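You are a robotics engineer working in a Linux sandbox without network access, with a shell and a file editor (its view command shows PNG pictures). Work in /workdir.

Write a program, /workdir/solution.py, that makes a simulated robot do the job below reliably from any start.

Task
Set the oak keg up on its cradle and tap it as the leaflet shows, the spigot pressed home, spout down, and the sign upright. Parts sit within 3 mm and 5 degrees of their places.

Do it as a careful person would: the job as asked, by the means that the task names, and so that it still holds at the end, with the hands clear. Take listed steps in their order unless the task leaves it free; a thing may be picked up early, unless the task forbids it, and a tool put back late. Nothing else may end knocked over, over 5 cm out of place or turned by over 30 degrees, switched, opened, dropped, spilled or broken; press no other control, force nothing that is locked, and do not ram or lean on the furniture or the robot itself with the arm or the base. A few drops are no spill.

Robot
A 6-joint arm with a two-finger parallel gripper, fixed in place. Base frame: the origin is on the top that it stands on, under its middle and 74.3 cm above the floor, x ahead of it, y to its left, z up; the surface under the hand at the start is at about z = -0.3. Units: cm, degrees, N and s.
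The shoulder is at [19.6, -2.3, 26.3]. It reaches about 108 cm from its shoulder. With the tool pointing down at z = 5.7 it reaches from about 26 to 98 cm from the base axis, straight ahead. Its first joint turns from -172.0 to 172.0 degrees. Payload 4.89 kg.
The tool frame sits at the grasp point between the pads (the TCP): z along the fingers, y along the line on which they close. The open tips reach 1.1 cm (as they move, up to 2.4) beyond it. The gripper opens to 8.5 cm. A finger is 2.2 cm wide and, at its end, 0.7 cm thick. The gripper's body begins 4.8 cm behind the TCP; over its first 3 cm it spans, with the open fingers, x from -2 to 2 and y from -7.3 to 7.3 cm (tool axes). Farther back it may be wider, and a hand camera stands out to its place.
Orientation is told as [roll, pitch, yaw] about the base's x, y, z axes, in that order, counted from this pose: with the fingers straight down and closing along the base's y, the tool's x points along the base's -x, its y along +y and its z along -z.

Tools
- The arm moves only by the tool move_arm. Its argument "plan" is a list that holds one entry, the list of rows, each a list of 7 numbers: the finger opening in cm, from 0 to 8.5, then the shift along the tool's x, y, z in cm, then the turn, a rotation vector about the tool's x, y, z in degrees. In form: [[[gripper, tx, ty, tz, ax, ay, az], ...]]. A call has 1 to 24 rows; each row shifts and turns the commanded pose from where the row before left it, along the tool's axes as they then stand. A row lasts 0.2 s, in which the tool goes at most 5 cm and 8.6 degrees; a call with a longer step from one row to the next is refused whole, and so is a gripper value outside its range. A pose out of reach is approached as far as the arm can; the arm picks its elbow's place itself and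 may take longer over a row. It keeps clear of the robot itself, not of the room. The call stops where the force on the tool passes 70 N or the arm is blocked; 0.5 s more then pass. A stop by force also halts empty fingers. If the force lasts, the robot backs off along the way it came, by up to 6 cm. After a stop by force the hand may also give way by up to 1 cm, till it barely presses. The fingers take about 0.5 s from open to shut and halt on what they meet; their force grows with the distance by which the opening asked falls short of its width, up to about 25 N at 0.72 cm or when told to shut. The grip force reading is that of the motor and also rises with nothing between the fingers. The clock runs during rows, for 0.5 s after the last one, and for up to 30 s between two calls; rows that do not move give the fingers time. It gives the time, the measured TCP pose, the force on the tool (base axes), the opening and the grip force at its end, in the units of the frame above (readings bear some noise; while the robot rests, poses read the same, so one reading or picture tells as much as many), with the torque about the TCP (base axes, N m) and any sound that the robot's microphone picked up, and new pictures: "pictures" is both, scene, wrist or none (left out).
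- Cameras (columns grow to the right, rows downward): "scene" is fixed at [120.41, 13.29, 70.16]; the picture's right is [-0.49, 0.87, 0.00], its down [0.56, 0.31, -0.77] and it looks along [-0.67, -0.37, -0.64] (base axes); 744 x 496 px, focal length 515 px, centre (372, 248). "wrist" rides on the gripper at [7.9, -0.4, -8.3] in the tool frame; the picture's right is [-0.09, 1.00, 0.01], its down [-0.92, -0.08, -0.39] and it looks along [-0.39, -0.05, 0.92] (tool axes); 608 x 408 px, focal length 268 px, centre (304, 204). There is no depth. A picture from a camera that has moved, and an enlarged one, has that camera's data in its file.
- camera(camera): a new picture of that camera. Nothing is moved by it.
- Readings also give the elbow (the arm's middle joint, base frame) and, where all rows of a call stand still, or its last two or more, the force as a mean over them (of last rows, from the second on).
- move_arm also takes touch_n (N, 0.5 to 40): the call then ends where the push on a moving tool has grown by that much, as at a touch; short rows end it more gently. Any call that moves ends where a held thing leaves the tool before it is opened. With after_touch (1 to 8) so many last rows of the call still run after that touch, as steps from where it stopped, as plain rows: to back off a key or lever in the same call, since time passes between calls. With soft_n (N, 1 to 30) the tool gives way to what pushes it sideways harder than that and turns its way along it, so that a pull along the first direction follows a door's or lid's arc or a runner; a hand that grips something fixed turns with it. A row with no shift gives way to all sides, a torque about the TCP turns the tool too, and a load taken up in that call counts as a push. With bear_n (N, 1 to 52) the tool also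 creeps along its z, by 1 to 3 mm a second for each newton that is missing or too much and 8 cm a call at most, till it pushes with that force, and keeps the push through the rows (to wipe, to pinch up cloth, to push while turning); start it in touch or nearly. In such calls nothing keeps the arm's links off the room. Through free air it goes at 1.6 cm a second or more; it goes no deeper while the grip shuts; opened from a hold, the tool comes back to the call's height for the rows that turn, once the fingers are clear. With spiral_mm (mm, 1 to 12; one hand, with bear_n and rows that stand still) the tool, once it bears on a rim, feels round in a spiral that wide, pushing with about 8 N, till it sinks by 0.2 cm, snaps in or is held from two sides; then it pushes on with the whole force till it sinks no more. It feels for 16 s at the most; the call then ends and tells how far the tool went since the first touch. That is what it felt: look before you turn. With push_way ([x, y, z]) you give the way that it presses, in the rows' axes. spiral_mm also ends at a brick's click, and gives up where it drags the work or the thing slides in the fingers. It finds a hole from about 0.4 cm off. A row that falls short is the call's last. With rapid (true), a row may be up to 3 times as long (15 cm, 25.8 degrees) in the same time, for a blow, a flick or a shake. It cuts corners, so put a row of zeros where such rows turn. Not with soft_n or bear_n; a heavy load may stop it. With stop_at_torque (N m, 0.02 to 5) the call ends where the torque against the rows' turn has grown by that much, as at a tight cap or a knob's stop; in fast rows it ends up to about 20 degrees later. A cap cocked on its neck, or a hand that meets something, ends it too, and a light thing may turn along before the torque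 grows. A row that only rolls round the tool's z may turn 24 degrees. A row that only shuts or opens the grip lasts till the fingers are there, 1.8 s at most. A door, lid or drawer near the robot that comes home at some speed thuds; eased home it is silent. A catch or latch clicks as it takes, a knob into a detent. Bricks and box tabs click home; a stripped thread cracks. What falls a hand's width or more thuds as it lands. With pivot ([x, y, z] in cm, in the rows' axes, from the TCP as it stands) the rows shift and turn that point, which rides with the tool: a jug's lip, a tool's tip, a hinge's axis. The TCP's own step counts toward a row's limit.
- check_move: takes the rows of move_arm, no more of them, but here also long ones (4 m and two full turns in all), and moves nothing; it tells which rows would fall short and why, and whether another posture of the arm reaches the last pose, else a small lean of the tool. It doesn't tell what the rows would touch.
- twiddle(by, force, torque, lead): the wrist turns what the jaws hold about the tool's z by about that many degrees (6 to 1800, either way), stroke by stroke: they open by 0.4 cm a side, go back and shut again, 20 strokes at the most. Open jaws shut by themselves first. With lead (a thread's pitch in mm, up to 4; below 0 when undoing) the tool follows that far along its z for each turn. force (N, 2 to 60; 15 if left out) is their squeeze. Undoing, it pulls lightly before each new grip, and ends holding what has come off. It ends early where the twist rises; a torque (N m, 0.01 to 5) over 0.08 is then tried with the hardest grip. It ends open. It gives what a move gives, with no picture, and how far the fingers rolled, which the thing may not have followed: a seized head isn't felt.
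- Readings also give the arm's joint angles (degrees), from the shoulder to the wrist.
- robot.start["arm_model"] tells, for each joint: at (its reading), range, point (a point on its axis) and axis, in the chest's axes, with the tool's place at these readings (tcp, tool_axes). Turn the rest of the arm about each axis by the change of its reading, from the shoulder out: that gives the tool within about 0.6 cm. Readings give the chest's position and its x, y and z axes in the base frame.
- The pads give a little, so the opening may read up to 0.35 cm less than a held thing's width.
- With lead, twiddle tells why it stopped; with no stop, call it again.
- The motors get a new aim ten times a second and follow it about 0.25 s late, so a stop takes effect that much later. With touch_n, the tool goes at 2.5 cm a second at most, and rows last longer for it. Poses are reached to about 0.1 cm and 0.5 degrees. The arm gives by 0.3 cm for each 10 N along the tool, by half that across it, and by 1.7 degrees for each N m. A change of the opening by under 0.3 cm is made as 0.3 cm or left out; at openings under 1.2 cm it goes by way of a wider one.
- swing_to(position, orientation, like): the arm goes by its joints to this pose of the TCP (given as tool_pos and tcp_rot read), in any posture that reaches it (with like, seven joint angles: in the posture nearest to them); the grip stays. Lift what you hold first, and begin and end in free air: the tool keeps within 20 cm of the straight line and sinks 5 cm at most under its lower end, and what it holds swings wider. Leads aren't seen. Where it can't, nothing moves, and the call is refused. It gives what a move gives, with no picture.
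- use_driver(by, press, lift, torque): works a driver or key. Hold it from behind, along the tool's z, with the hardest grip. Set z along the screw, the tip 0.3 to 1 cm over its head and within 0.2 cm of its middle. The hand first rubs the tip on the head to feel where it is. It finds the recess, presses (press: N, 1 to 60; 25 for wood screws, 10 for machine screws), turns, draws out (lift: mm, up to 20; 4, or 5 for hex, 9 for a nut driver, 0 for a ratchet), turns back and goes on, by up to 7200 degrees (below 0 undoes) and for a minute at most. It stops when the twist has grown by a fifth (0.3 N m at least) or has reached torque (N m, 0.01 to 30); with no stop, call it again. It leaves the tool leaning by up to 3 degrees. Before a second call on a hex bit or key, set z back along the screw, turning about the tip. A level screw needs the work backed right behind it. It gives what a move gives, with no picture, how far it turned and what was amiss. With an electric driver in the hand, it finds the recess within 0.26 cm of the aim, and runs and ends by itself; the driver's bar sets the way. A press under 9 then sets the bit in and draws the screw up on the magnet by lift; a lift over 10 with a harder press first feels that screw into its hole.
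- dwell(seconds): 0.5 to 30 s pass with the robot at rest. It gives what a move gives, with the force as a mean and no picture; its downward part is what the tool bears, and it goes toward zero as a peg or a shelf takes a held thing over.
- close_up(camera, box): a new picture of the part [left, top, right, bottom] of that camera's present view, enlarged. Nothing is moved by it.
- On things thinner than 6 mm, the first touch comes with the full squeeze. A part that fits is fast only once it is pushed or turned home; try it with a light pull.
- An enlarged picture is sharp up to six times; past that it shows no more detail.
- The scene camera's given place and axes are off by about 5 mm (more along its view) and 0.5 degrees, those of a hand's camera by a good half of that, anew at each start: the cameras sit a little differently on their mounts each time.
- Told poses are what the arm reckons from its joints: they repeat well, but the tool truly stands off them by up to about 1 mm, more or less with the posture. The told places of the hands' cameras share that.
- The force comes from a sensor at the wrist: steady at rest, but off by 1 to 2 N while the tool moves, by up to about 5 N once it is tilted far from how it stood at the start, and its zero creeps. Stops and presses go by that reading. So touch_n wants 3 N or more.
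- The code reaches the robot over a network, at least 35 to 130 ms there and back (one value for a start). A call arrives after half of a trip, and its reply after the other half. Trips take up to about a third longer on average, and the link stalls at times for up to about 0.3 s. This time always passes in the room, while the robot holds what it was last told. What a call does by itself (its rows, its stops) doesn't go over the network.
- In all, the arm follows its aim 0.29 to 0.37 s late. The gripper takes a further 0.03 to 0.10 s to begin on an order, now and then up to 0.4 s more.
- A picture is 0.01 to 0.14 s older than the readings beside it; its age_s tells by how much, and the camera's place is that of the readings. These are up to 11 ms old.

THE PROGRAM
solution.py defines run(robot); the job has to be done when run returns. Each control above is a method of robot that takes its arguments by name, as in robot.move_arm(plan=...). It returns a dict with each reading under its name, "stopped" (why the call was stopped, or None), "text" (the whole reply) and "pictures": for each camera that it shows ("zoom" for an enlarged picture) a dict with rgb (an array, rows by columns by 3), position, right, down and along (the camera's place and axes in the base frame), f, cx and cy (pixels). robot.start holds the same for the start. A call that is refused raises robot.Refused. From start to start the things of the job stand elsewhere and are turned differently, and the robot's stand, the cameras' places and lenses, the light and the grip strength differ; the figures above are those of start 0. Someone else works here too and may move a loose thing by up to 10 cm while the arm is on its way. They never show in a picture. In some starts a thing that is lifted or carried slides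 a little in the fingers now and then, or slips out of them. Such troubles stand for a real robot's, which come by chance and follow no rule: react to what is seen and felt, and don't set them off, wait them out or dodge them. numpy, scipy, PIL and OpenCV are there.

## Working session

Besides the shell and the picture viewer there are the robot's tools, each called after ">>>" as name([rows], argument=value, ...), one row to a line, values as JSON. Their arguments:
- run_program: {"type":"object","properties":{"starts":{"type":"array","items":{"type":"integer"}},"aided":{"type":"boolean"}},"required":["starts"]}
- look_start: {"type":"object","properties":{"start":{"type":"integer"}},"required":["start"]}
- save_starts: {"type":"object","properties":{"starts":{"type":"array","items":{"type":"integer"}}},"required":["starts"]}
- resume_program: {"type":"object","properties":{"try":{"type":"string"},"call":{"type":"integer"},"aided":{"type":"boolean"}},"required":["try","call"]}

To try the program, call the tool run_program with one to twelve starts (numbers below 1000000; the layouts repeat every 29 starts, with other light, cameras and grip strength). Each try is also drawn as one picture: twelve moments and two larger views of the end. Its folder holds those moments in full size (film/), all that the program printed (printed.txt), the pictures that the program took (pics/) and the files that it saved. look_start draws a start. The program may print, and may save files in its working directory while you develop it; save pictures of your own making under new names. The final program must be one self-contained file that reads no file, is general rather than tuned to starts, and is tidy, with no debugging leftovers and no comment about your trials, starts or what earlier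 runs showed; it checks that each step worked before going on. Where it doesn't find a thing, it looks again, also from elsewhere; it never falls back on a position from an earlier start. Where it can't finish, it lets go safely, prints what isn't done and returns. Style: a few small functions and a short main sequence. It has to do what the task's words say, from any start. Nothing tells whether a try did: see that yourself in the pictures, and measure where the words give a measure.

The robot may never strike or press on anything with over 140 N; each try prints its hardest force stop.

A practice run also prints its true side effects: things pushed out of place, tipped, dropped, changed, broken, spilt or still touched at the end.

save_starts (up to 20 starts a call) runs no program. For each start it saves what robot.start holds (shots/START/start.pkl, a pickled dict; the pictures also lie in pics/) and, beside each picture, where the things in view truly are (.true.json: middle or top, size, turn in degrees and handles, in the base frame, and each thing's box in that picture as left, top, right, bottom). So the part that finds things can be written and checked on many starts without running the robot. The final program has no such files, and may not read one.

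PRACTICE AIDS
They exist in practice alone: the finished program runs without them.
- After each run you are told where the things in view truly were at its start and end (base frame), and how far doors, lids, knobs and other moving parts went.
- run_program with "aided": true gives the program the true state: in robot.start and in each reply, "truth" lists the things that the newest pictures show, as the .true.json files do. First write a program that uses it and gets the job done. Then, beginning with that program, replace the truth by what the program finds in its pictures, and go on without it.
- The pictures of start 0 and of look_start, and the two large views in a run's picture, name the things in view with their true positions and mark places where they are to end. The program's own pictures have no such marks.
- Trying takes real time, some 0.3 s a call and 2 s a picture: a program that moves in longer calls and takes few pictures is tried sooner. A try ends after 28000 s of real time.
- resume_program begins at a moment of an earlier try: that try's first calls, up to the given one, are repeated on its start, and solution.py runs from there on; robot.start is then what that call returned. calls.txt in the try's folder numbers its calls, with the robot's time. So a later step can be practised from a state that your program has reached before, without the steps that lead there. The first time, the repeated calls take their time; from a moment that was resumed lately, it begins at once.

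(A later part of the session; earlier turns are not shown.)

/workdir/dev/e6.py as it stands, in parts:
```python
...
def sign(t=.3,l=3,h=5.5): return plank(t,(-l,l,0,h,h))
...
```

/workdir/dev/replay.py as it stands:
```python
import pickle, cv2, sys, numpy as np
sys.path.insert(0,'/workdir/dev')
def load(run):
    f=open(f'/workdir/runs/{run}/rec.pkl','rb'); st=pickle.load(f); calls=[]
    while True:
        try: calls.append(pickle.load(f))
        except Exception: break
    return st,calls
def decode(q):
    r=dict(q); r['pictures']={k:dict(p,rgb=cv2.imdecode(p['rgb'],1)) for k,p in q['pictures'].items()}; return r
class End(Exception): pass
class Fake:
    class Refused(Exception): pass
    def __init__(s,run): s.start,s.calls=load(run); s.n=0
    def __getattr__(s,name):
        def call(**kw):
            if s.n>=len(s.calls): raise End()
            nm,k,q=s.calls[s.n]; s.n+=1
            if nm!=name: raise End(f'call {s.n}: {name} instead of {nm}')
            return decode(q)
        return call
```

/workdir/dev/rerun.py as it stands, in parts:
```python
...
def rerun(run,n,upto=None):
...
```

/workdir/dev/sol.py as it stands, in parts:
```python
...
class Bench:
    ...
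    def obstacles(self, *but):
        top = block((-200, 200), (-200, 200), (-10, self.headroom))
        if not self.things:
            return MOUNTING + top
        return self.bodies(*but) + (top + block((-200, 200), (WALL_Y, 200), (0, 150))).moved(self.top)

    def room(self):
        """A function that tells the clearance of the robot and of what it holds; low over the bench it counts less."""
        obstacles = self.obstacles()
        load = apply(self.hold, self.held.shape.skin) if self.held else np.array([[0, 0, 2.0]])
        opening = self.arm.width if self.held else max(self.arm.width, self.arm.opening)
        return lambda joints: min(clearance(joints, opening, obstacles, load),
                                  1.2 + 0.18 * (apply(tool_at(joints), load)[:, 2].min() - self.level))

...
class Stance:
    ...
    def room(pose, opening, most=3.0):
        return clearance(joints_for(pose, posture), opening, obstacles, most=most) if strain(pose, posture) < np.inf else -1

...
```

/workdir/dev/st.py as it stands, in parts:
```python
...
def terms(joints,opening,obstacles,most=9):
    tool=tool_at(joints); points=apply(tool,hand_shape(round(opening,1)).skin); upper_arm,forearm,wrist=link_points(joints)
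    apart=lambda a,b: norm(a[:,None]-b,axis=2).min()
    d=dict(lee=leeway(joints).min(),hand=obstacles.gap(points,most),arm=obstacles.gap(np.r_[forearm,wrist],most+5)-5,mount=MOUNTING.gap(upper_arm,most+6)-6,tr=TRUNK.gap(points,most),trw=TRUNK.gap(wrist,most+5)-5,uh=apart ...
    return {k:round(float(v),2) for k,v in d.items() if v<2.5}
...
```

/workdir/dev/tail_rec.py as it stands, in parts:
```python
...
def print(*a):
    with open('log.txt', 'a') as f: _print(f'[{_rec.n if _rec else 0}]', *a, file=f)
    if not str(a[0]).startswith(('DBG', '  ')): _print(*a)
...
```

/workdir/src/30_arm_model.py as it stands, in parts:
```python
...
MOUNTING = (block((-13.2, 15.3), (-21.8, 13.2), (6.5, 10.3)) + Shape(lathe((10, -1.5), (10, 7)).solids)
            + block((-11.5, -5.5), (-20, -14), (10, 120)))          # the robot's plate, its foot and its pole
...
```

```bash
cd /workdir && ./S 065; grep -h calib runs/065*/log.txt; ./L 065_start2908 | awk '/==== spigot/{f=1} f' | head -150
```

```text
## 065_start2906
keg.86 o.3 rac.9 rai.93 rai.91 sad.9 sad.92 sta.84 spi.95 sig.92 dis.96 o.80 bun.94 peg.94 han.35 t.37 han.26 t.87 | hold min 0.7
176:rail 204:rail 235:rail 267:saddle 297:saddle 328:dish spiral 364:keg 395:spigot 
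  406 there is no way to put the spigot there 428:spigot <snap> pull -0.48 pull -0.12 485:handle 542:bung 589:peg 641:sign 
  703 The keg is set up and tapped. 
  703 real 1077 s, robot 872 s, cpu 165
## 065_start2908
keg.85 o.70 rac.91 rai.92 rai.95 sad.94 sad.92 sta.87 spi.95 sig.91 dis.93 o.80 bun.95 peg.92 han.88 spi.85 spi.77 | hold min 0.09
170:rail spiral 204:rail spiral 238:saddle 270:saddle 301:dish 337:keg 368:spigot J J J J J J J J J J 
  419 the spigot did not go in 463:keg[0.72 0.73 1.49] 493:spigot 
  501 the fingers did not get the spigot 509:spigot 
  522 the fingers did not get the spigot 538:spigot 
  550 the fingers did not get the spigot 562:spigot 
  580 the spigot did not sit in the hand as it should 595:spigot 
  612 the spigot did not sit in the hand as it should 650:spigot 
  650 no grip takes the spigot to its place final spigot [11.29 12.16 109.42] True final sign [-0.46 38.47 0.08] True final bung [-18.12 55.65 0.68] True final peg [-1.51 97.35 0.72] True final handle [8.7 43.33 91.49] True 
  652 Not fitted: spigot, handle, bung, peg, sign 
  652 real 1331 s, robot 789 s, cpu 501
## 065_start5020
keg.83 o.70 rac.87 rai.9 rai.86 sad.9 sad.89 sta.81 spi.95 sig.91 dis.93 o.80 bun.95 peg.94 han.92 | hold min 0.76
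177:rail spiral 213:rail 243:saddle 276:saddle 313:dish 345:keg 377:spigot <snap> pull -0.48 pull -0.14 422:handle 469:bung 520:peg 574:sign final keg [0.13 0.22 0.33] True final saddle [-0.17 0.21 0.36] True 
  631 The keg is set up and tapped. 
  631 real 928 s, robot 782 s, cpu 112
## 065_start5023
keg.86 o.0 rac.87 rai.88 rai.88 sad.91 sad.91 sta.87 spi.94 sig.93 dis.96 o.80 bun.95 peg.92 han.37 t.91 dis.94 o.80 han.9 bun.85 | hold min 0.66
171:rail 199:rail 231:rail spiral 266:saddle 297:saddle 328:dish 
  343 STOP stopped in row 10: the held thing left the tool; the commanded po <thud> 
  343 the dish has slipped out 379:dish[0.7 1.5 0.31] 414:keg 446:spigot <snap> pull -0.17 pull -0.08 499:handle 
  519 STOP stopped in row 22: the held thing left the tool; the commanded po 
  519 the handle has slipped out 550:handle 584:handle 632:bung 
  645 STOP stopped in row 22: the held thing left the tool; the commanded po <thud> 
  645 the bung has slipped out 673:bung 718:peg 772:sign 
  834 The keg is set up and tapped. 
  834 real 1284 s, robot 1026 s, cpu 217
## 065_start5025
keg.84 o.01 rac.9 rai.89 rai.92 sad.93 sad.94 sta.86 spi.94 sig.91 dis.93 o.80 bun.95 peg.86 han.94 sad.89 | hold min 0.54
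176:rail 208:rail 238:saddle 
  250 STOP stopped in row 5: the held thing left the tool; the commanded pos 
  250 the saddle has slipped out 280:saddle 314:saddle 347:saddle 377:dish 416:keg 448:spigot J <snap> pull -0.17 pull -0.07 502:handle 548:bung 598:peg 654:sign 
  662 STOP stopped in row 5: the held thing left the tool; the commanded pos 
  662 the sign has slipped out 670:sign 
  680 there is no way to put the sign there spiral 703:sign spiral spiral spiral 
  748 the sign did not go in spiral 769:sign 
  826 The keg is set up and tapped. 
  826 real 1260 s, robot 1031 s, cpu 191
[25] DBG calib 6 [-0.218  0.273  0.006 -0.053 -0.009  0.364 -0.051  0.239 -0.034 -0.049 -0.008 -0.008 -0.016  0.01   0.001] 0.7275759532654241 0.955903041992086
[90] DBG calib 8 [-0.023 -0.026  0.03   0.024 -0.002  0.379 -0.034  0.288 -0.011 -0.07  -0.019  0.01  -0.006 -0.003  0.009] 1.300458892749573 0.9542732310464533
[25] DBG calib 6 [ 0.002  0.354  0.311 -0.08   0.019  0.005  0.1   -0.112 -0.179 -0.046  0.033  0.003  0.003 -0.011 -0.321] 8.023153231295986 0.9842029991957106
[91] DBG calib 8 [-0.038  0.03   0.067 -0.002  0.002 -0.019  0.115 -0.188 -0.188 -0.033  0.039 -0.003 -0.126 -0.147 -0.347] 8.682137333914557 0.986315973763069
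[23] DBG calib 6 [-0.122 -0.05   0.263 -0.104 -0.029  0.128  0.006 -0.283 -0.242  0.035  0.209 -0.001  0.003 -0.001 -0.01 ] 1.2576832387376502 0.9363716319065918
[96] DBG calib 8 [-0.022 -0.029  0.004  0.133 -0.     0.094 -0.087 -0.3   -0.345  0.115  0.105  0.003 -0.008 -0.012 -0.019] 2.8921809656012876 0.9359741588725153
[25] DBG calib 6 [-0.597  0.033  0.037 -0.547 -0.008  0.322 -0.146 -0.293  0.034 -0.024  0.602 -0.007 -0.003  0.012 -0.036] 1.204081713660832 0.9570967879426105
[91] DBG calib 8 [-0.012 -0.004  0.019  0.044 -0.     0.329 -0.163 -0.309  0.01  -0.016  0.564  0.003  0.014  0.021 -0.03 ] 2.907240723768023 0.9566513998850286
[25] DBG calib 6 [-0.055  0.441  0.361 -0.331  0.02   0.346 -0.106  0.518  0.004 -0.019  0.326  0.005  0.013 -0.007 -0.003] 1.0366769420716724 0.9850456640373377
[96] DBG calib 8 [ 0.001  0.003 -0.013  0.065  0.     0.36  -0.072  0.516  0.043 -0.022  0.267  0.01   0.013 -0.002  0.003] 1.98558450999764 0.985468239127952
[368] ==== spigot [-22.08 27.96 3.27]
[372] neighbour handle 0.62
[373] before spigot [-0.01 -0.02 0.01 -0.02 0.07 -0.03] 0.95 lean 3 cost 15 4
[375] grip 2.36 2.37 [-0.09 0.56 1.48] None
[378] hold [-0. 0.02 0.02 0.46 -0.14 0.09] 0.81 0.82 0.86
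[388] hold [0.01 0.11 -0.26 -6.71 -0.19 -0.18] 0.4 0.71 0.77
[388] base [0. 0. 0. -0. -0. 0.] 0.0
[389] over [2.19 -3.3 -0.14 -3.61 -0.24 -0.03] [-0.1 0.2 0.]
[390] base [0.02 0.03 0.03 -0. 0. 0.] 0.44
[394] over [2.17 -3.32 -0.16 -3.61 -0.24 -0.03] [-0.1 0.4 0.3]
[395] step [2.17 -3.11 -0.07] [-0.2 -0.7 0.7] 
[396] step [2.12 -2.89 -0.08] [-0.6 -1. 0.3] 
[397] step [2.15 -2.74 -0.08] [0.2 -2.5 0.5] JAM
[398] step [1.74 -2.9 -0.08] [-0.1 -0.5 0.5] 
[399] step [1.76 -2.68 -0.1] [0.1 -0.3 0.5] 
[400] step [1.75 -2.49 -0.11] [-0.4 -0.4 -0.3] 
[401] step [1.82 -2.29 -0.12] [-0.2 -0.9 0.1] 
[402] step [1.77 -2.07 -0.13] [-0.8 -1.1 -0.] 
[403] step [1.78 -1.86 -0.12] [-0. -1. 0.4] 
[404] step [1.75 -1.77 -0.14] [-0.1 -3.7 0.2] JAM
[405] step [0.71 -1.9 0.06] [-0.1 -0.3 -0.1] 
[406] step [0.7 -1.71 0.06] [-0.7 -3.3 -0.] JAM
[407] step [0.65 -1.9 0.04] [-0.5 -0.5 -0.3] 
[408] step [0.71 -1.71 0.04] [-0.4 -0.6 -0.2] 
[409] step [0.68 -1.58 0.03] [-0.6 -3.8 -0.] JAM
[410] step [0.46 -1.71 0.08] [-0.1 -0.7 0.6] 
[411] step [0.48 -1.52 0.07] [-0.1 -2.3 0.6] JAM
[412] step [0.48 -1.54 0.18] [0. -1.2 -0.3] 
[413] step [0.46 -1.38 0.14] [0.1 -4. -0.3] JAM
[414] step [0.46 -1.37 0.06] [0. -4.1 0.3] JAM
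[415] step [0.49 -1.34 0.14] [-0.2 -3.4 1.5] JAM
[416] step [0.46 -1.35 0.22] [-0.2 -0.8 0.3] 
[417] step [0.46 -1.22 0.18] [0.2 -4.6 0.3] JAM
[418] step [0.53 -1.18 0.28] [-0.3 -4.1 1.1] JAM
[419] the spigot did not go in
[436] register [0.03 -0.04 0. 0. 0. -0.] 0.74
[440] register [0.02 -0.03 0.01 0. 0. -0.02] 0.71
[440] neck 0.85 0.75
[440] seen keg [0.02 0.63 0.01 1.31 -0.18 0.57] 0.85
[440] seen spigot [0. 0. 0. 0. 0. -0.] 0.0
[463] found spigot [6] 0.85 [15.75 -11.78 3.32] 90.0
[463] ==== keg [0.72 0.73 1.49]
[468] before keg [0.01 -0.01 0.03 -0.04 0.1 -0.09] 0.85 lean 1 cost 15 4
[470] grip 3.92 3.94 [-0.65 -0.78 1.06] None
[473] hold [0. 0.01 -0.02 -0.07 -0.47 0.1] 0.8 0.86 0.81
[479] hold [0.04 -0.01 0.03 0.01 -0.19 -0.1] 0.81 0.87 0.85
[479] base [0.02 -0.01 -0.01 0. -0. -0.06] 0.48
[480] over [-0.09 0.04 2.15 0.27 0.14 -0.04] [0.7 0.9 -5.1]
[481] base [0.02 0. -0.01 0. -0. -0.07] 0.49
[482] over [-0.08 0. 1.73 0.27 0.14 -0.03] [0. 0.6 -5.3]
[483] down [-0.05 0.01 0.12 0.27 0.04 -0.03] [0.2 0.6 -4.9]
[489] register [0.03 -0.01 0. 0. 0. -0.01] 0.76
[493] register [0.01 -0.03 0.02 0. 0. -0.02] 0.71
[493] neck 0.84 0.73
[493] seen keg [-0.04 0.04 -0.07 -0.37 -0.11 0.01] 0.84
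[493] inspected keg [-0.06 0.05 0.04 -0.1 -0.07 -0.09]
[493] ==== spigot [10.96 11.78 161.04]
[498] before spigot [-0.03 0. 0.04 -0.5 -0.08 -0.12] 0.82 lean 30 cost 69 51
[499] grip 4.36 2.37 [0.2 1.9 1.1] stopped in row 10: the force on the tool changed by as much as was asked; the commanded pose now lies on 
[501] the fingers did not get the spigot
[509] seen spigot [-0.23 -0.12 0.04 -0.14 5.42 -0.04] 0.85
[509] ==== spigot [11.06 11.96 164.76]
[519] before spigot [-0.04 -0.01 -0.02 0.11 0.01 -0.05] 0.74 lean 20 cost 85 100
[520] grip 4.36 2.37 [0.8 2.4 1.6] stopped in row 11: the force on the tool changed by as much as was asked; the commanded pose now lies on 
[522] the fingers did not get the spigot
[538] seen spigot [-0.15 -0.07 0. 0.15 3. -0.04] 0.84
[538] ==== spigot [11.12 12.04 166.86]
[547] before spigot [-0.04 -0.01 -0.02 0.07 0.07 -0.02] 0.73 lean 20 cost 100 99
[548] grip 4.36 2.37 [0.7 1.7 1.8] stopped in row 11: the force on the tool changed by as much as was asked; the commanded pose now lies on 
[550] the fingers did not get the spigot
[562] seen spigot [-0.23 -0.01 0.02 0.22 3.79 -0.04] 0.87
[562] ==== spigot [11.18 12.14 169.52]
[572] before spigot [-0.01 -0.01 -0.02 -0.02 -0.03 -0.01] 0.75 lean 20 cost 105 98
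[574] grip 2.52 2.37 [4.57 -3.95 12.36] stopped in row 11: the force on the tool changed by as much as was asked; the commanded pose now lie
[577] hold [0.01 1.97 -0.89 -2.43 0.08 -1.01] 0.22 0.28 0.41
[580] the spigot did not sit in the hand as it should
[595] seen spigot [-0.1 -0.15 -0.34 -0.48 1.9 0.] 0.82
[595] ==== spigot [11.56 12.54 170.82]
[604] before spigot [-0.01 -0.02 -0.03 1.32 0.1 -0.11] 0.59 lean 20 cost 120 99
[606] grip 2.39 2.37 [4.63 -0.08 11.07] stopped in row 10: the force on the tool changed by as much as was asked; the commanded pose now lie
[609] hold [-0.03 -0.01 -0.02 -1.27 0.78 -2.71] 0.15 0.09 0.15
[612] the spigot did not sit in the hand as it should
[628] seen spigot [-0.04 1.73 -0.55 5.07 -8.15 -2.66] 0.63
[650] found spigot [2] 0.77 [15.46 -12.21 3.35] 90.0
[650] ==== spigot [11.29 12.16 109.42]
[650] no grip takes the spigot to its place
[652] final keg [0.06 0.09 0.15] True
[652] final rail [-0.08 0.1 0.31] True
[652] final rail [-0.09 0.1 0.08] True
[652] final saddle [-0.11 0.12 0.26] True
[652] final saddle [-0.11 0.14 0.26] True
[652] final spigot [11.29 12.16 109.42] True
[652] final sign [-0.46 38.47 0.08] True
[652] final dish [-0.03 0.08 0.18] True
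[652] final bung [-18.12 55.65 0.68] True
[652] final peg [-1.51 97.35 0.72] True
[652] final handle [8.7 43.33 91.49] True
[652] Not fitted: spigot, handle, bung, peg, sign
[652] real 1331 s, robot 789 s, cpu 501
```

View /workdir/runs/065_start2908/film.png

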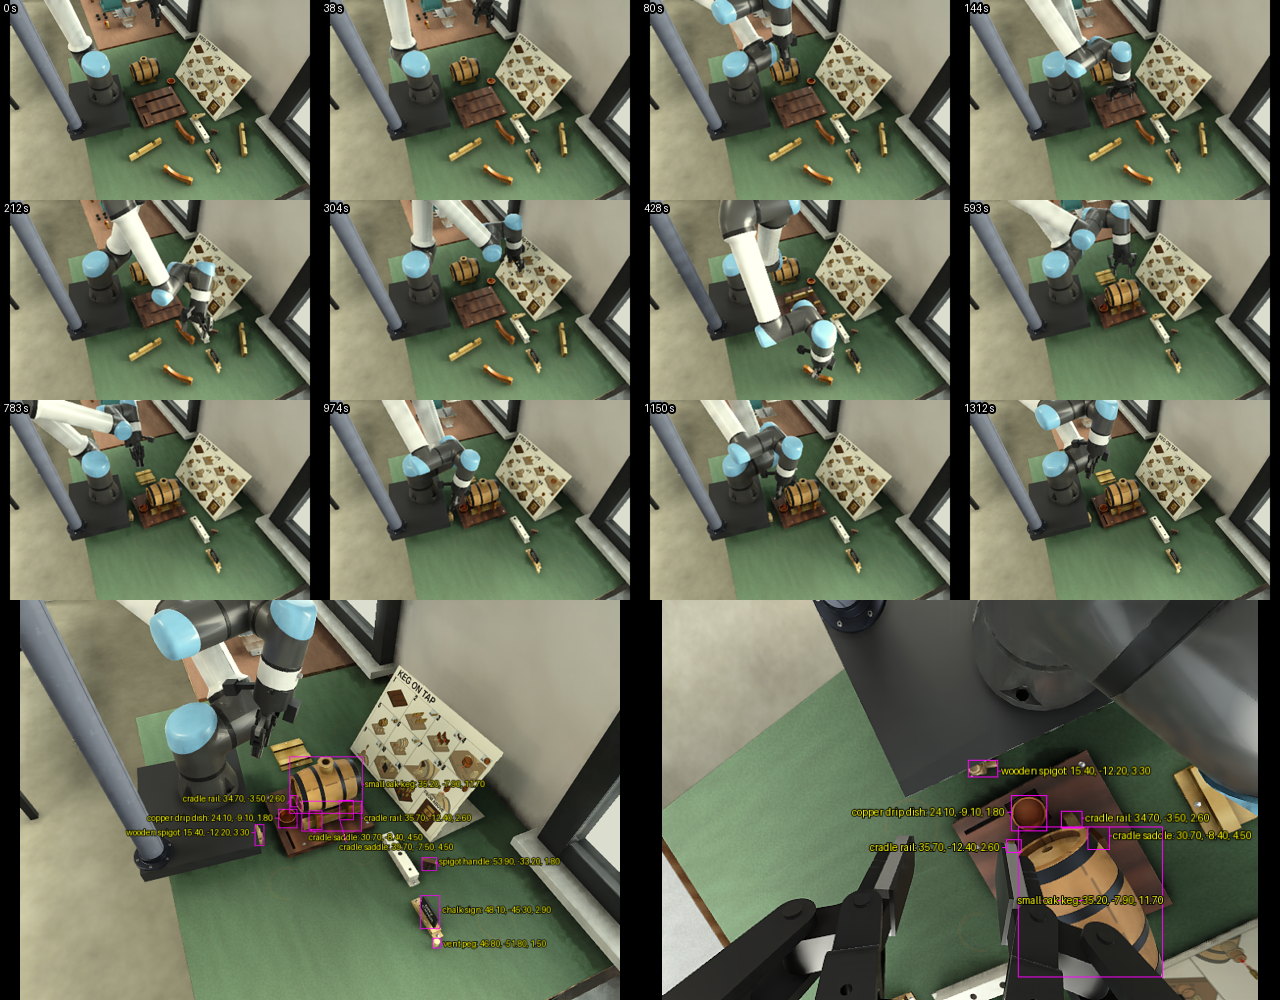

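```bash
cd /workdir && cat > tmp/c1.py <<'E'
from st import *
start,calls=load('065_start2908')
for n in range(378,434):
    nm,kw,r=calls[n-1]
    if nm=='check_move': print(n,nm,str(r.get('text'))[:400]); continue
    if nm!='move_arm': continue
    print(n,len(kw['plan'][0]),np.sum(kw['plan'][0],0)[1:].round(2),{k:v for k,v in kw.items() if k!='plan'},r.get('tool_pos'),r.get('joint angles'),r['wrist_force'],r['width'],r['stopped'], [l for l in r['text'].split('\n') if 'short' in l or 'reach' in l])
E
./P tmp/c1.py | cut -c1-520
```

```text
379 check_move every row is in reach
380 24 [  0.36   7.18 -13.71 -62.34   8.12  57.99] {} [54.34, -12.43, 30.27] [-51.2, 15.1, 0.0, 101.7, 69.8, 47.0, -12.4] [-0.6, 4.6, -1.1] 2.36 None []
381 19 [  4.85  15.81  -7.3  -78.78  29.84 111.51] {} [54.92, -23.31, 32.05] [-67.3, 7.1, 0.0, 120.9, 17.3, -20.1, 38.2] [-1.6, 2.8, -2.4] 2.36 None []
382 check_move every row is in reach
383 24 [ 30.17  16.99 -10.17 -62.03  64.96  39.64] {} [23.38, -44.82, 35.06] [-79.7, -8.6, 0.0, 119.0, -6.3, -100.2, 65.4] [-1.3, -1.0, -0.9] 2.36 None []
384 16 [-11.91  40.53   2.51 -60.02 -21.16  22.37] {} [20.84, -13.29, 9.79] [-84.6, 8.1, 0.0, 143.3, -28.8, -89.7, 89.5] [0.5, 0.3, -0.1] 2.36 None []
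385 check_move every row is in reach
386 6 [ 0.  0.  0.  0. -0. -0.] {} [20.85, -13.29, 9.79] [-84.6, 8.1, 0.0, 143.3, -28.8, -89.7, 89.5] [0.5, 0.2, -0.1] 2.36 None []
389 9 [-1.13  4.06 -0.1  -0.32 -6.71 -0.15] {'touch_n': 4} [21.17, -11.4, 9.76] [-88.2, 5.4, 0.0, 147.1, -28.0, -86.7, 85.9] [-0.1, 0.2, 0.0] 2.36 None ["out of reach, approached as far as the arm can: row 5 (row 5: the arm would meet the robot's body; short by 0.4 cm and 1.0 degrees)"]
391 5 [-1.03  2.16 -0.06 -0.24 -3.61 -0.03] {'touch_n': 4} [21.17, -11.4, 9.76] [-88.2, 5.4, 0.0, 147.1, -28.0, -86.7, 85.9] [-0.1, 0.4, 0.1] 2.36 None ["out of reach, approached as far as the arm can: row 1 (row 1: the arm would meet the robot's body; short by 0.5 cm and 1.0 degrees)"]
392 1 [-0.72  1.52 -0.06 -0.17 -2.53 -0.  ] {} [21.17, -11.4, 9.76] [-88.2, 5.4, 0.0, 147.1, -28.0, -86.7, 85.9] [-0.1, 0.3, 0.3] 2.36 None ["out of reach, approached as far as the arm can: row 1 (row 1: the arm would meet the robot's body; short by 1.7 cm and 3.0 degrees)"]
393 1 [-0.72  1.52 -0.06 -0.17 -2.53 -0.  ] {} [21.17, -11.4, 9.76] [-88.2, 5.4, 0.0, 147.1, -28.0, -86.7, 85.9] [-0.1, 0.3, 0.1] 2.36 None ["out of reach, approached as far as the arm can: row 1 (row 1: the arm would meet the robot's body; short by 1.7 cm and 3.0 degrees)"]
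394 1 [-0.72  1.52 -0.06 -0.17 -2.53 -0.  ] {} [21.17, -11.4, 9.76] [-88.2, 5.4, 0.0, 147.1, -28.0, -86.7, 85.9] [-0.1, 0.4, 0.3] 2.36 None ["out of reach, approached as far as the arm can: row 1 (row 1: the arm would meet the robot's body; short by 1.7 cm and 3.0 degrees)"]
395 7 [-0.2  -0.    0.01  0.   -0.   -0.  ] {} [21.38, -11.37, 9.85] [-87.2, 5.5, 0.0, 146.7, -28.3, -86.7, 86.9] [-0.3, 0.2, 0.7] 2.36 None []
396 7 [-0.2  -0.    0.01 -0.   -0.   -0.  ] {} [21.59, -11.3, 9.84] [-86.1, 5.7, 0.0, 146.4, -28.3, -86.7, 88.0] [-0.7, 0.5, 0.2] 2.36 None []
397 7 [-0.2  -0.    0.01 -0.   -0.   -0.  ] {} [21.74, -11.31, 9.84] [-85.4, 5.8, 0.0, 146.2, -28.3, -86.7, 88.8] [-1.8, -0.6, 0.5] 2.36 None []
398 9 [-0.    2.21 -0.02  0.   -0.   -0.  ] {} [21.54, -10.92, 9.84] [-86.3, 5.2, 0.0, 147.0, -28.2, -86.7, 87.8] [0.0, 0.2, 0.5] 2.36 None ["out of reach, approached as far as the arm can: row 2 (row 2: the arm would meet the robot's body; short by 1.8 cm and 0.0 degrees)"]
399 7 [-0.2  -0.    0.01  0.    0.   -0.  ] {} [21.76, -10.92, 9.82] [-85.3, 5.5, 0.0, 146.7, -28.2, -86.7, 88.8] [0.1, 0.0, 0.5] 2.36 None []
400 7 [-0.2  -0.    0.01 -0.   -0.    0.  ] {} [21.95, -10.88, 9.82] [-84.4, 5.7, 0.0, 146.5, -28.2, -86.7, 89.7] [0.2, 0.4, -0.2] 2.36 None []
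401 7 [-0.2  -0.    0.01 -0.    0.   -0.  ] {} [22.15, -10.93, 9.81] [-83.5, 6.0, 0.0, 146.1, -28.2, -86.7, 90.6] [-0.6, 0.3, 0.3] 2.36 None []
402 7 [-0.2  -0.    0.01 -0.   -0.   -0.  ] {} [22.36, -10.86, 9.8] [-82.5, 6.3, 0.0, 145.8, -28.2, -86.7, 91.6] [-0.8, 0.9, 0.0] 2.36 None []
403 7 [-0.2  -0.    0.01 -0.   -0.   -0.  ] {} [22.57, -10.84, 9.81] [-81.7, 6.5, 0.0, 145.5, -28.2, -86.7, 92.4] [-0.4, 0.0, 0.4] 2.36 None []
404 7 [-0.2  -0.    0.01  0.   -0.   -0.  ] {} [22.66, -10.8, 9.79] [-81.0, 6.7, 0.0, 145.3, -28.3, -86.8, 93.1] [-3.4, -0.2, 0.2] 2.36 None []
405 9 [-0.01  1.74 -0.25 -0.   -0.   -0.  ] {} [22.42, -9.79, 9.99] [-81.5, 4.9, 0.0, 146.8, -28.5, -86.7, 92.6] [0.2, 0.2, -0.1] 2.36 None ["out of reach, approached as far as the arm can: row 2 (row 2: the arm would meet the robot's body; short by 0.7 cm and 0.0 degrees)"]
406 7 [-0.2  -0.    0.01  0.    0.   -0.  ] {} [22.61, -9.75, 9.99] [-80.4, 5.2, 0.0, 146.5, -28.5, -86.8, 93.7] [-2.7, 0.6, -0.1] 2.36 None []
407 9 [ 0.01  0.61  0.17  0.   -0.   -0.  ] {} [22.42, -9.72, 9.97] [-81.6, 4.8, 0.0, 147.0, -28.4, -86.7, 92.6] [0.0, 0.6, -0.3] 2.36 None ["out of reach, approached as far as the arm can: row 2 (row 2: the arm would meet the robot's body; short by 0.6 cm and 0.0 degrees)"]
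408 7 [-0.2  -0.    0.01 -0.    0.   -0.  ] {} [22.61, -9.76, 9.97] [-80.7, 5.1, 0.0, 146.6, -28.4, -86.7, 93.4] [-0.1, 0.5, -0.2] 2.36 None []
409 7 [-0.2  -0.    0.01  0.   -0.    0.  ] {} [22.74, -9.72, 9.96] [-79.7, 5.4, 0.0, 146.3, -28.4, -86.8, 94.4] [-3.2, 0.4, -0.1] 2.36 None []
410 9 [-0.    0.84  0.   -0.    0.   -0.  ] {} [22.58, -9.52, 10.01] [-80.5, 4.8, 0.0, 146.8, -28.5, -86.7, 93.7] [-0.2, 0.2, 0.6] 2.36 None ["out of reach, approached as far as the arm can: row 2 (row 2: the arm would meet the robot's body; short by 0.6 cm and 0.0 degrees)"]
411 7 [-0.2  -0.    0.01  0.    0.   -0.  ] {} [22.77, -9.51, 10.0] [-79.8, 5.1, 0.0, 146.5, -28.5, -86.7, 94.4] [-0.6, 0.5, 0.5] 2.36 None []
412 9 [-0.    0.01 -0.07 -0.    0.   -0.  ] {} [22.75, -9.52, 10.11] [-79.8, 4.8, 0.0, 146.5, -28.7, -86.7, 94.4] [-0.6, 0.1, -0.2] 2.36 None []
413 7 [-0.2  -0.    0.01 -0.    0.    0.  ] {} [22.92, -9.48, 10.07] [-78.7, 5.1, 0.0, 146.2, -28.7, -86.9, 95.5] [-3.3, -0.3, -0.3] 2.36 None []
414 9 [ 0.   -0.02  0.07 -0.   -0.   -0.  ] {} [22.92, -9.47, 9.99] [-78.7, 5.4, 0.0, 146.2, -28.5, -86.8, 95.5] [-3.7, -0.3, 0.2] 2.36 None []
415 9 [-0.   -0.01 -0.07 -0.    0.   -0.  ] {} [22.96, -9.5, 10.07] [-78.7, 5.2, 0.0, 146.1, -28.7, -86.7, 95.4] [-2.9, -0.1, 1.5] 2.36 None []
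416 9 [-0.    0.01 -0.07 -0.    0.    0.  ] {} [22.94, -9.47, 10.15] [-78.9, 5.0, 0.0, 146.2, -28.9, -86.7, 95.3] [-0.5, 0.2, 0.2] 2.36 None []
417 7 [-0.2  -0.    0.01  0.   -0.    0.  ] {} [23.07, -9.46, 10.11] [-77.9, 5.3, 0.0, 145.9, -28.9, -86.8, 96.2] [-3.7, -0.5, 0.3] 2.36 None []
418 9 [ 0.03 -0.04 -0.06 -0.    0.    0.  ] {} [23.12, -9.52, 10.21] [-78.0, 5.1, 0.0, 145.8, -29.1, -86.8, 96.1] [-3.8, 0.1, 1.0] 2.36 None []
419 9 [ 3.7  -1.65  0.23  0.04 -0.    0.  ] {} [22.24, -10.06, 10.09] [-82.7, 4.7, 0.0, 146.8, -28.8, -86.7, 91.4] [0.2, 0.8, -0.2] 2.36 None ["out of reach, approached as far as the arm can: row 4 (row 4: the arm would meet the robot's body; short by 0.4 cm and 0.0 degrees)"]
420 24 [ 0.41 -0.04  7.07  0.   -0.   -0.  ] {'touch_n': 4} [22.22, -10.08, 9.05] [-82.7, 7.0, 0.0, 147.3, -26.0, -86.7, 91.4] [0.3, 0.3, 0.4] 2.36 None []
421 1 [ 0.  0.  0.  0. -0. -0.] {} [22.22, -10.08, 9.05] [-82.7, 7.0, 0.0, 147.3, -25.9, -86.7, 91.4] [0.4, 0.6, 0.7] 3.83 None []
422 11 [-0.03 -0.   -5.    0.   -0.    0.  ] {'touch_n': 6} [22.14, -10.07, 9.56] [-83.0, 5.8, 0.0, 147.2, -27.3, -86.7, 91.1] [0.3, 0.3, -0.2] 3.83 None ["out of reach, approached as far as the arm can: row 2 (row 2: the arm would meet the robot's body; short by 0.3 cm and 0.0 degrees)"]
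423 check_move every row is in reach
424 24 [ 11.08 -48.45  -2.42  85.03   4.54 -98.04] {} [37.88, -37.35, 45.63] [-88.5, -22.5, 0.0, 126.3, 11.9, -43.8, 25.9] [-2.6, 0.7, -2.6] 3.83 None []
425 22 [  33.72  -27.74    1.23   61.61   39.66 -123.97] {} [42.5, -12.32, 51.9] [-88.7, -46.1, 0.0, 124.5, 52.5, 19.8, -39.2] [-1.9, 2.0, -1.8] 3.83 None []
426 check_move would fall short: row 21, 22 (row 21: the arm would meet the robot's body; short by 2.2 cm and 0.0 degrees; no clear posture reaches the last pose from here; it does with the tool turned by [-12.0, 9.0, 0.0] degrees about the base axes)
427 check_move would fall short: row 12 (row 12: the arm would meet the robot's body; short by 4.7 cm and 0.0 degrees; no clear posture reaches the last pose from here; it does with the tool turned by [-12.0, 9.0, 0.0] degrees about the base axes)
428 check_move would fall short: row 22, 23 (row 22: the arm would meet the robot's body; short by 2.1 cm and 0.0 degrees; no clear posture reaches the last pose from here; it does with the tool turned by [-12.0, 9.0, 0.0] degrees about the base axes)
429 check_move would fall short: row 13 (row 13: the arm would meet the robot's body; short by 4.7 cm and 0.0 degrees; no clear posture reaches the last pose from here; it does with the tool turned by [-12.0, 9.0, 0.0] degrees about the base axes)
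430 check_move would fall short: row 13 (row 13: the arm would meet the robot's body; short by 4.7 cm and 0.0 degrees; no clear posture reaches the last pose from here; it does with the tool turned by [-12.0, 9.0, 0.0] degrees about the base axes)
431 check_move every row is in reach
432 22 [-12.65 -12.62  20.38  61.58  55.3  -49.38] {} [58.34, -15.77, 27.58] [-30.8, 10.0, 0.0, 104.7, 114.7, 90.5, -30.8] [0.5, 0.5, 0.9] 3.83 None []
433 check_move every row is in reach
```

```bash
cd /workdir && cat > tmp/c1.py <<'E'
from st import *
import os
start,calls=load('065_start2908')
print(calls[419][2]['text'])
for f in sorted(glob.glob('runs/0[456]*/rec.pkl')):
    if os.path.getsize(f)<5e7: continue
    run=f.split('/')[1]; start,calls=load(run)
    for n,(nm,kw,r) in enumerate(calls,1):
        if nm=='move_arm' and 'out of reach' in r['text'] and not (run=='065_start2908'):
            print(run,n,len(kw['plan'][0]),[k for k in kw if k!='plan'],[l[45:] for l in r['text'].split('\n') if 'out of reach' in l])
E
./P tmp/c1.py | cut -c1-220; cat dev/rerun.py
```

```text
time_s: 730.1
tool_pos: [22.22, -10.08, 9.05]
tcp_rot: [0.3, -3.3, 5.9]
wrist_force: [0.3, 0.3, 0.4]
torque: [-0.08, 0.05, -0.02]
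width: 2.36
finger_force: 39.3
joint angles: [-82.7, 7.0, 0.0, 147.3, -26.0, -86.7, 91.4]
elbow: [7.39, -5.0, 68.51]
joints allow a turn about the tool's z of: [0.0, -50.0]
chest position: [0.01, 0.0, 26.3]
chest axes: [[1.0, 0.0, 0.0], [0.0, 1.0, 0.0], [0.0, 0.0, 1.0]]
041_start37 429 2 ['bear_n', 'spiral_mm', 'push_way'] ["n: row 2 (row 2: the arm would meet the robot's body; short by 0.0 cm and 0.0 degrees)"]
049_start64 533 4 [] ["n: row 4 (row 4: the arm would meet the robot's body; short by 0.4 cm and 0.0 degrees)"]
051_start29 304 11 ['touch_n'] ["n: row 11 (row 11: the arm would meet the robot's body; short by 0.3 cm and 0.0 degrees)"]
051_start35 433 24 ['touch_n'] ["n: row 22 (row 22: the arm would meet the robot's body; short by 0.3 cm and 0.0 degrees)"]
051_start35 434 24 ['touch_n'] ["n: row 1 (row 1: the arm would meet the robot's body; short by 0.3 cm and 0.0 degrees)"]
051_start35 435 24 ['touch_n'] ["n: row 1 (row 1: the arm would meet the robot's body; short by 0.3 cm and 0.0 degrees)"]
051_start35 436 24 ['touch_n'] ["n: row 1 (row 1: the arm would meet the robot's body; short by 0.3 cm and 0.0 degrees)"]
051_start35 437 24 ['touch_n'] ["n: row 1 (row 1: the arm would meet the robot's body; short by 0.3 cm and 0.0 degrees)"]
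051_start35 438 24 ['touch_n'] ["n: row 1 (row 1: the arm would meet the robot's body; short by 0.3 cm and 0.0 degrees)"]
051_start35 439 24 ['touch_n'] ["n: row 1 (row 1: the arm would meet the robot's body; short by 0.3 cm and 0.0 degrees)"]
051_start35 440 2 ['touch_n'] ["n: row 1 (row 1: the arm would meet the robot's body; short by 0.3 cm and 0.0 degrees)"]
051_start35 442 11 ['touch_n'] ["n: row 1 (row 1: the arm would meet the robot's body; short by 0.5 cm and 0.0 degrees)"]
064_start2906 498 4 [] ["n: row 3 (row 3: the arm would meet the robot's body; short by 0.3 cm and 0.0 degrees)"]
064_start2908 1120 7 [] ["n: row 7 (row 7: the arm would meet the robot's body; short by 0.4 cm and 0.0 degrees)"]
064_start2908 1121 24 ['touch_n'] ["n: row 5 (row 5: the arm would meet the robot's body; short by 0.3 cm and 0.0 degrees)"]
064_start2908 1122 24 ['touch_n'] ["n: row 1 (row 1: the arm would meet the robot's body; short by 0.3 cm and 0.0 degrees)"]
# replay a run from a state dump on, with hooks
from st import *
def rerun(run,n,upto=None):
    f=Fake(run); b=state(f'{run}/state_{n}_*'); name=glob.glob(f'/workdir/runs/{run}/state_{n}_*')[0].split('_')[-1][:-4]
    f.n=n; b.arm.robot=f
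    if upto: f.calls=f.calls[:upto]
    part=[t for t in b.named(name) if not t.fitted][0]
    try: sol.advance(b,part)
    except (End,Trouble) as e: print('end',f.n,e)
    return b
```

```bash
cd /workdir && cat > tmp/c1.py <<'E'
from st import *
start,calls=load('065_start2908')
for n in (418,419,420,421,422):
    nm,kw,r=calls[n-1]; print(n,np.round(kw['plan'][0],2)[[0,-1]].tolist(),{k:v for k,v in r.items() if k not in('text','pictures','truth','chest axes','chest position')})
print(calls[418][2]['text'])
from rerun import *
b=rerun('065_start2908',368,419)
print(b.arm.joints, terms(b.arm.joints,2.36,b.obstacles()), b.room()(b.arm.joints))
for n in (384,389,398,405,407,410,419,422):
    j=np.delete(calls[n-1][2]['joint angles'],2); print(n,j,terms(j,2.36,b.obstacles()), b.room()(j))
b.arm.robot=None
pickle.dump(b,open('tmp/b419.pkl','wb'))
E
./P tmp/c1.py | grep -v DBG| cut -c1-720
```

```text
418 [[0.0, 0.23, 0.0, -0.01, -0.0, 0.0, 0.0], [0.0, 0.0, 0.0, 0.0, -0.0, 0.0, 0.0]] {'stopped': None, 'time_s': 715.9, 'tool_pos': [23.12, -9.52, 10.21], 'tcp_rot': [0.3, -3.2, 5.8], 'wrist_force': [-3.8, 0.1, 1.0], 'mean force': [-3.58, 0.09, 1.06], 'torque': [-0.18, 0.06, -0.06], 'width': 2.36, 'finger_force': 40.3, 'joint angles': [-78.0, 5.1, 0.0, 145.8, -29.1, -86.8, 96.1], 'elbow': [7.49, -3.61, 68.61], "joints allow a turn about the tool's z of": [40.0, -60.0]}
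419 [[0.0, 0.41, -0.18, 0.03, 0.0, -0.0, 0.0], [0.0, 0.41, -0.18, 0.03, 0.0, -0.0, 0.0]] {'stopped': None, 'time_s': 717.5, 'tool_pos': [22.24, -10.06, 10.09], 'tcp_rot': [0.3, -3.3, 5.9], 'wrist_force': [0.2, 0.8, -0.2], 'torque': [-0.12, 0.04, -0.03], 'width': 2.36, 'finger_force': 40.1, 'joint angles': [-82.7, 4.7, 0.0, 146.8, -28.8, -86.7, 91.4], 'elbow': [7.1, -3.31, 68.72], 'out of reach, approached as far as the arm can': "row 4 (row 4: the arm would meet the robot's body; short by 0.4 cm and 0.0 degrees)", "joints allow a turn about the tool's z of": [20.0, -40.0]}
420 [[0.0, 0.02, -0.0, 0.29, 0.0, -0.0, -0.0], [0.0, 0.02, -0.0, 0.29, 0.0, -0.0, -0.0]] {'stopped': None, 'time_s': 730.1, 'tool_pos': [22.22, -10.08, 9.05], 'tcp_rot': [0.3, -3.3, 5.9], 'wrist_force': [0.3, 0.3, 0.4], 'torque': [-0.08, 0.05, -0.02], 'width': 2.36, 'finger_force': 39.3, 'joint angles': [-82.7, 7.0, 0.0, 147.3, -26.0, -86.7, 91.4], 'elbow': [7.39, -5.0, 68.51], "joints allow a turn about the tool's z of": [0.0, -50.0]}
421 [[3.86, 0.0, 0.0, 0.0, 0.0, -0.0, -0.0], [3.86, 0.0, 0.0, 0.0, 0.0, -0.0, -0.0]] {'stopped': None, 'time_s': 731.3, 'tool_pos': [22.22, -10.08, 9.05], 'tcp_rot': [0.3, -3.3, 5.9], 'wrist_force': [0.4, 0.6, 0.7], 'mean force': [0.26, 0.71, 0.56], 'torque': [-0.11, 0.07, -0.02], 'width': 3.83, 'finger_force': 0.1, 'joint angles': [-82.7, 7.0, 0.0, 147.3, -25.9, -86.7, 91.4], 'elbow': [7.4, -5.11, 68.5], "joints allow a turn about the tool's z of": [0.0, -50.0]}
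422 [[3.86, -0.0, -0.0, -0.45, 0.0, -0.0, 0.0], [3.86, -0.0, -0.0, -0.45, 0.0, -0.0, 0.0]] {'stopped': None, 'time_s': 732.4, 'tool_pos': [22.14, -10.07, 9.56], 'tcp_rot': [0.3, -3.3, 5.9], 'wrist_force': [0.3, 0.3, -0.2], 'torque': [-0.06, 0.04, -0.04], 'width': 3.83, 'finger_force': 0.0, 'joint angles': [-83.0, 5.8, 0.0, 147.2, -27.3, -86.7, 91.1], 'elbow': [7.19, -4.2, 68.6], 'out of reach, approached as far as the arm can': "row 2 (row 2: the arm would meet the robot's body; short by 0.3 cm and 0.0 degrees)", "joints allow a turn about the tool's z of": [0.0, -50.0]}
time_s: 717.5
tool_pos: [22.24, -10.06, 10.09]
tcp_rot: [0.3, -3.3, 5.9]
wrist_force: [0.2, 0.8, -0.2]
torque: [-0.12, 0.04, -0.03]
width: 2.36
finger_force: 40.1
joint angles: [-82.7, 4.7, 0.0, 146.8, -28.8, -86.7, 91.4]
elbow: [7.1, -3.31, 68.72]
out of reach, approached as far as the arm can: row 4 (row 4: the arm would meet the robot's body; short by 0.4 cm and 0.0 degrees)
joints allow a turn about the tool's z of: [20.0, -40.0]
chest position: [0.01, 0.0, 26.3]
chest axes: [[1.0, 0.0, 0.0], [0.0, 1.0, 0.0], [0.0, 0.0, 1.0]]
end 419 the spigot did not go in
[-82.53   4.71 146.7  -28.82 -87.04  91.55] {'uh': 0.4, 'uw': 1.35} -0.6706444185822775
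384 [-84.6   8.1 143.3 -28.8 -89.7  89.5] {} 0.9977879675459036
389 [-88.2   5.4 147.1 -28.  -86.7  85.9] {'uh': 0.19, 'uw': 1.1} 0.19322854258613908
398 [-86.3   5.2 147.  -28.2 -86.7  87.8] {'uh': 0.26, 'uw': 1.16} -0.027785062296779017
405 [-81.5   4.9 146.8 -28.5 -86.7  92.6] {'uh': 0.39, 'uw': 1.28} -1.0325944368833646
407 [-81.6   4.8 147.  -28.4 -86.7  92.6] {'uh': 0.26, 'uw': 1.17} -1.0066529816254288
410 [-80.5   4.8 146.8 -28.5 -86.7  93.7] {'uh': 0.4, 'uw': 1.28} -1.2318165872781144
419 [-82.7   4.7 146.8 -28.8 -86.7  91.4] {'uh': 0.33, 'uw': 1.29} -0.788206914613248
422 [-83.    5.8 147.2 -27.3 -86.7  91.1] {'uh': 0.29, 'uw': 1.03} -0.7235308445164321
```

```bash
cd /workdir && cat > tmp/c1.py <<'E'
from st import *
import os,re
for f in sorted(glob.glob('runs/0[456]*/rec.pkl')):
    if os.path.getsize(f)<5e7: continue
    run=f.split('/')[1]; s=int(run.split('start')[1]); start,calls=load(run)
    out=[]
    for n,(nm,kw,r) in enumerate(calls,1):
        if nm=='move_arm':
            j=np.delete(r['joint angles'],2)
            if j[2]>135:
                t=terms(j,round(min(max(r['width'],0),8.5),1),MOUNTING)
                if t.get('uh',9)<1.2 or t.get('uw',9)<2.0: out.append((t.get('uw',9),t.get('uh',9),n,r['tcp_rot'],r['tool_pos'],int(np.sign(j[4])),'out of reach' in r['text']))
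    if out: print(run,s%29,len(out),min(out),[o[:3] for o in out if o[-1]][:3])
E
T=500 ./P tmp/c1.py | cut -c1-320
```

```text
041_start37 8 49 (1.36, 9, 427, [-0.6, -8.8, 96.0], [30.77, -8.77, 6.42], 1, False) [(1.5, 9, 429)]
047_start66 8 5 (1.43, 9, 282, [-0.2, 9.8, -84.4], [30.72, -8.54, 5.1], 1, False) []
049_start64 6 8 (1.2, 0.6, 515, [0.2, 11.2, -179.4], [21.26, -15.16, 9.21], -1, False) [(9, 1.0, 533)]
051_start35 6 10 (1.3, 9, 433, [112.0, -52.2, -96.3], [43.85, -16.53, 43.91], -1, True) [(1.3, 9, 433), (1.3, 9, 434), (1.3, 9, 435)]
052_start95 8 9 (1.18, 0.55, 404, [-0.4, 0.4, 6.1], [21.39, -9.5, 9.67], -1, False) []
061_start2038 8 5 (1.44, 1.02, 401, [-0.5, 0.2, 5.7], [21.86, -9.41, 9.49], -1, False) []
064_start2906 6 17 (1.05, 0.39, 478, [0.2, 13.1, -179.3], [21.57, -15.31, 9.28], -1, False) [(9, 1.12, 498)]
064_start2908 8 22 (0.93, 0.39, 1121, [-0.1, 2.2, 6.4], [20.29, -9.84, 9.13], -1, True) [(1.29, 0.29, 1120), (0.93, 0.39, 1121), (0.93, 0.39, 1122)]
065_start2908 8 38 (0.94, 0.06, 421, [0.3, -3.3, 5.9], [22.22, -10.08, 9.05], -1, False) [(1.1, 0.19, 389), (1.1, 0.19, 391), (1.1, 0.19, 392)]
065_start5025 8 2 (1.67, 9, 367, [-0.6, 9.8, -84.0], [30.75, -8.68, 5.14], 1, False) []
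```

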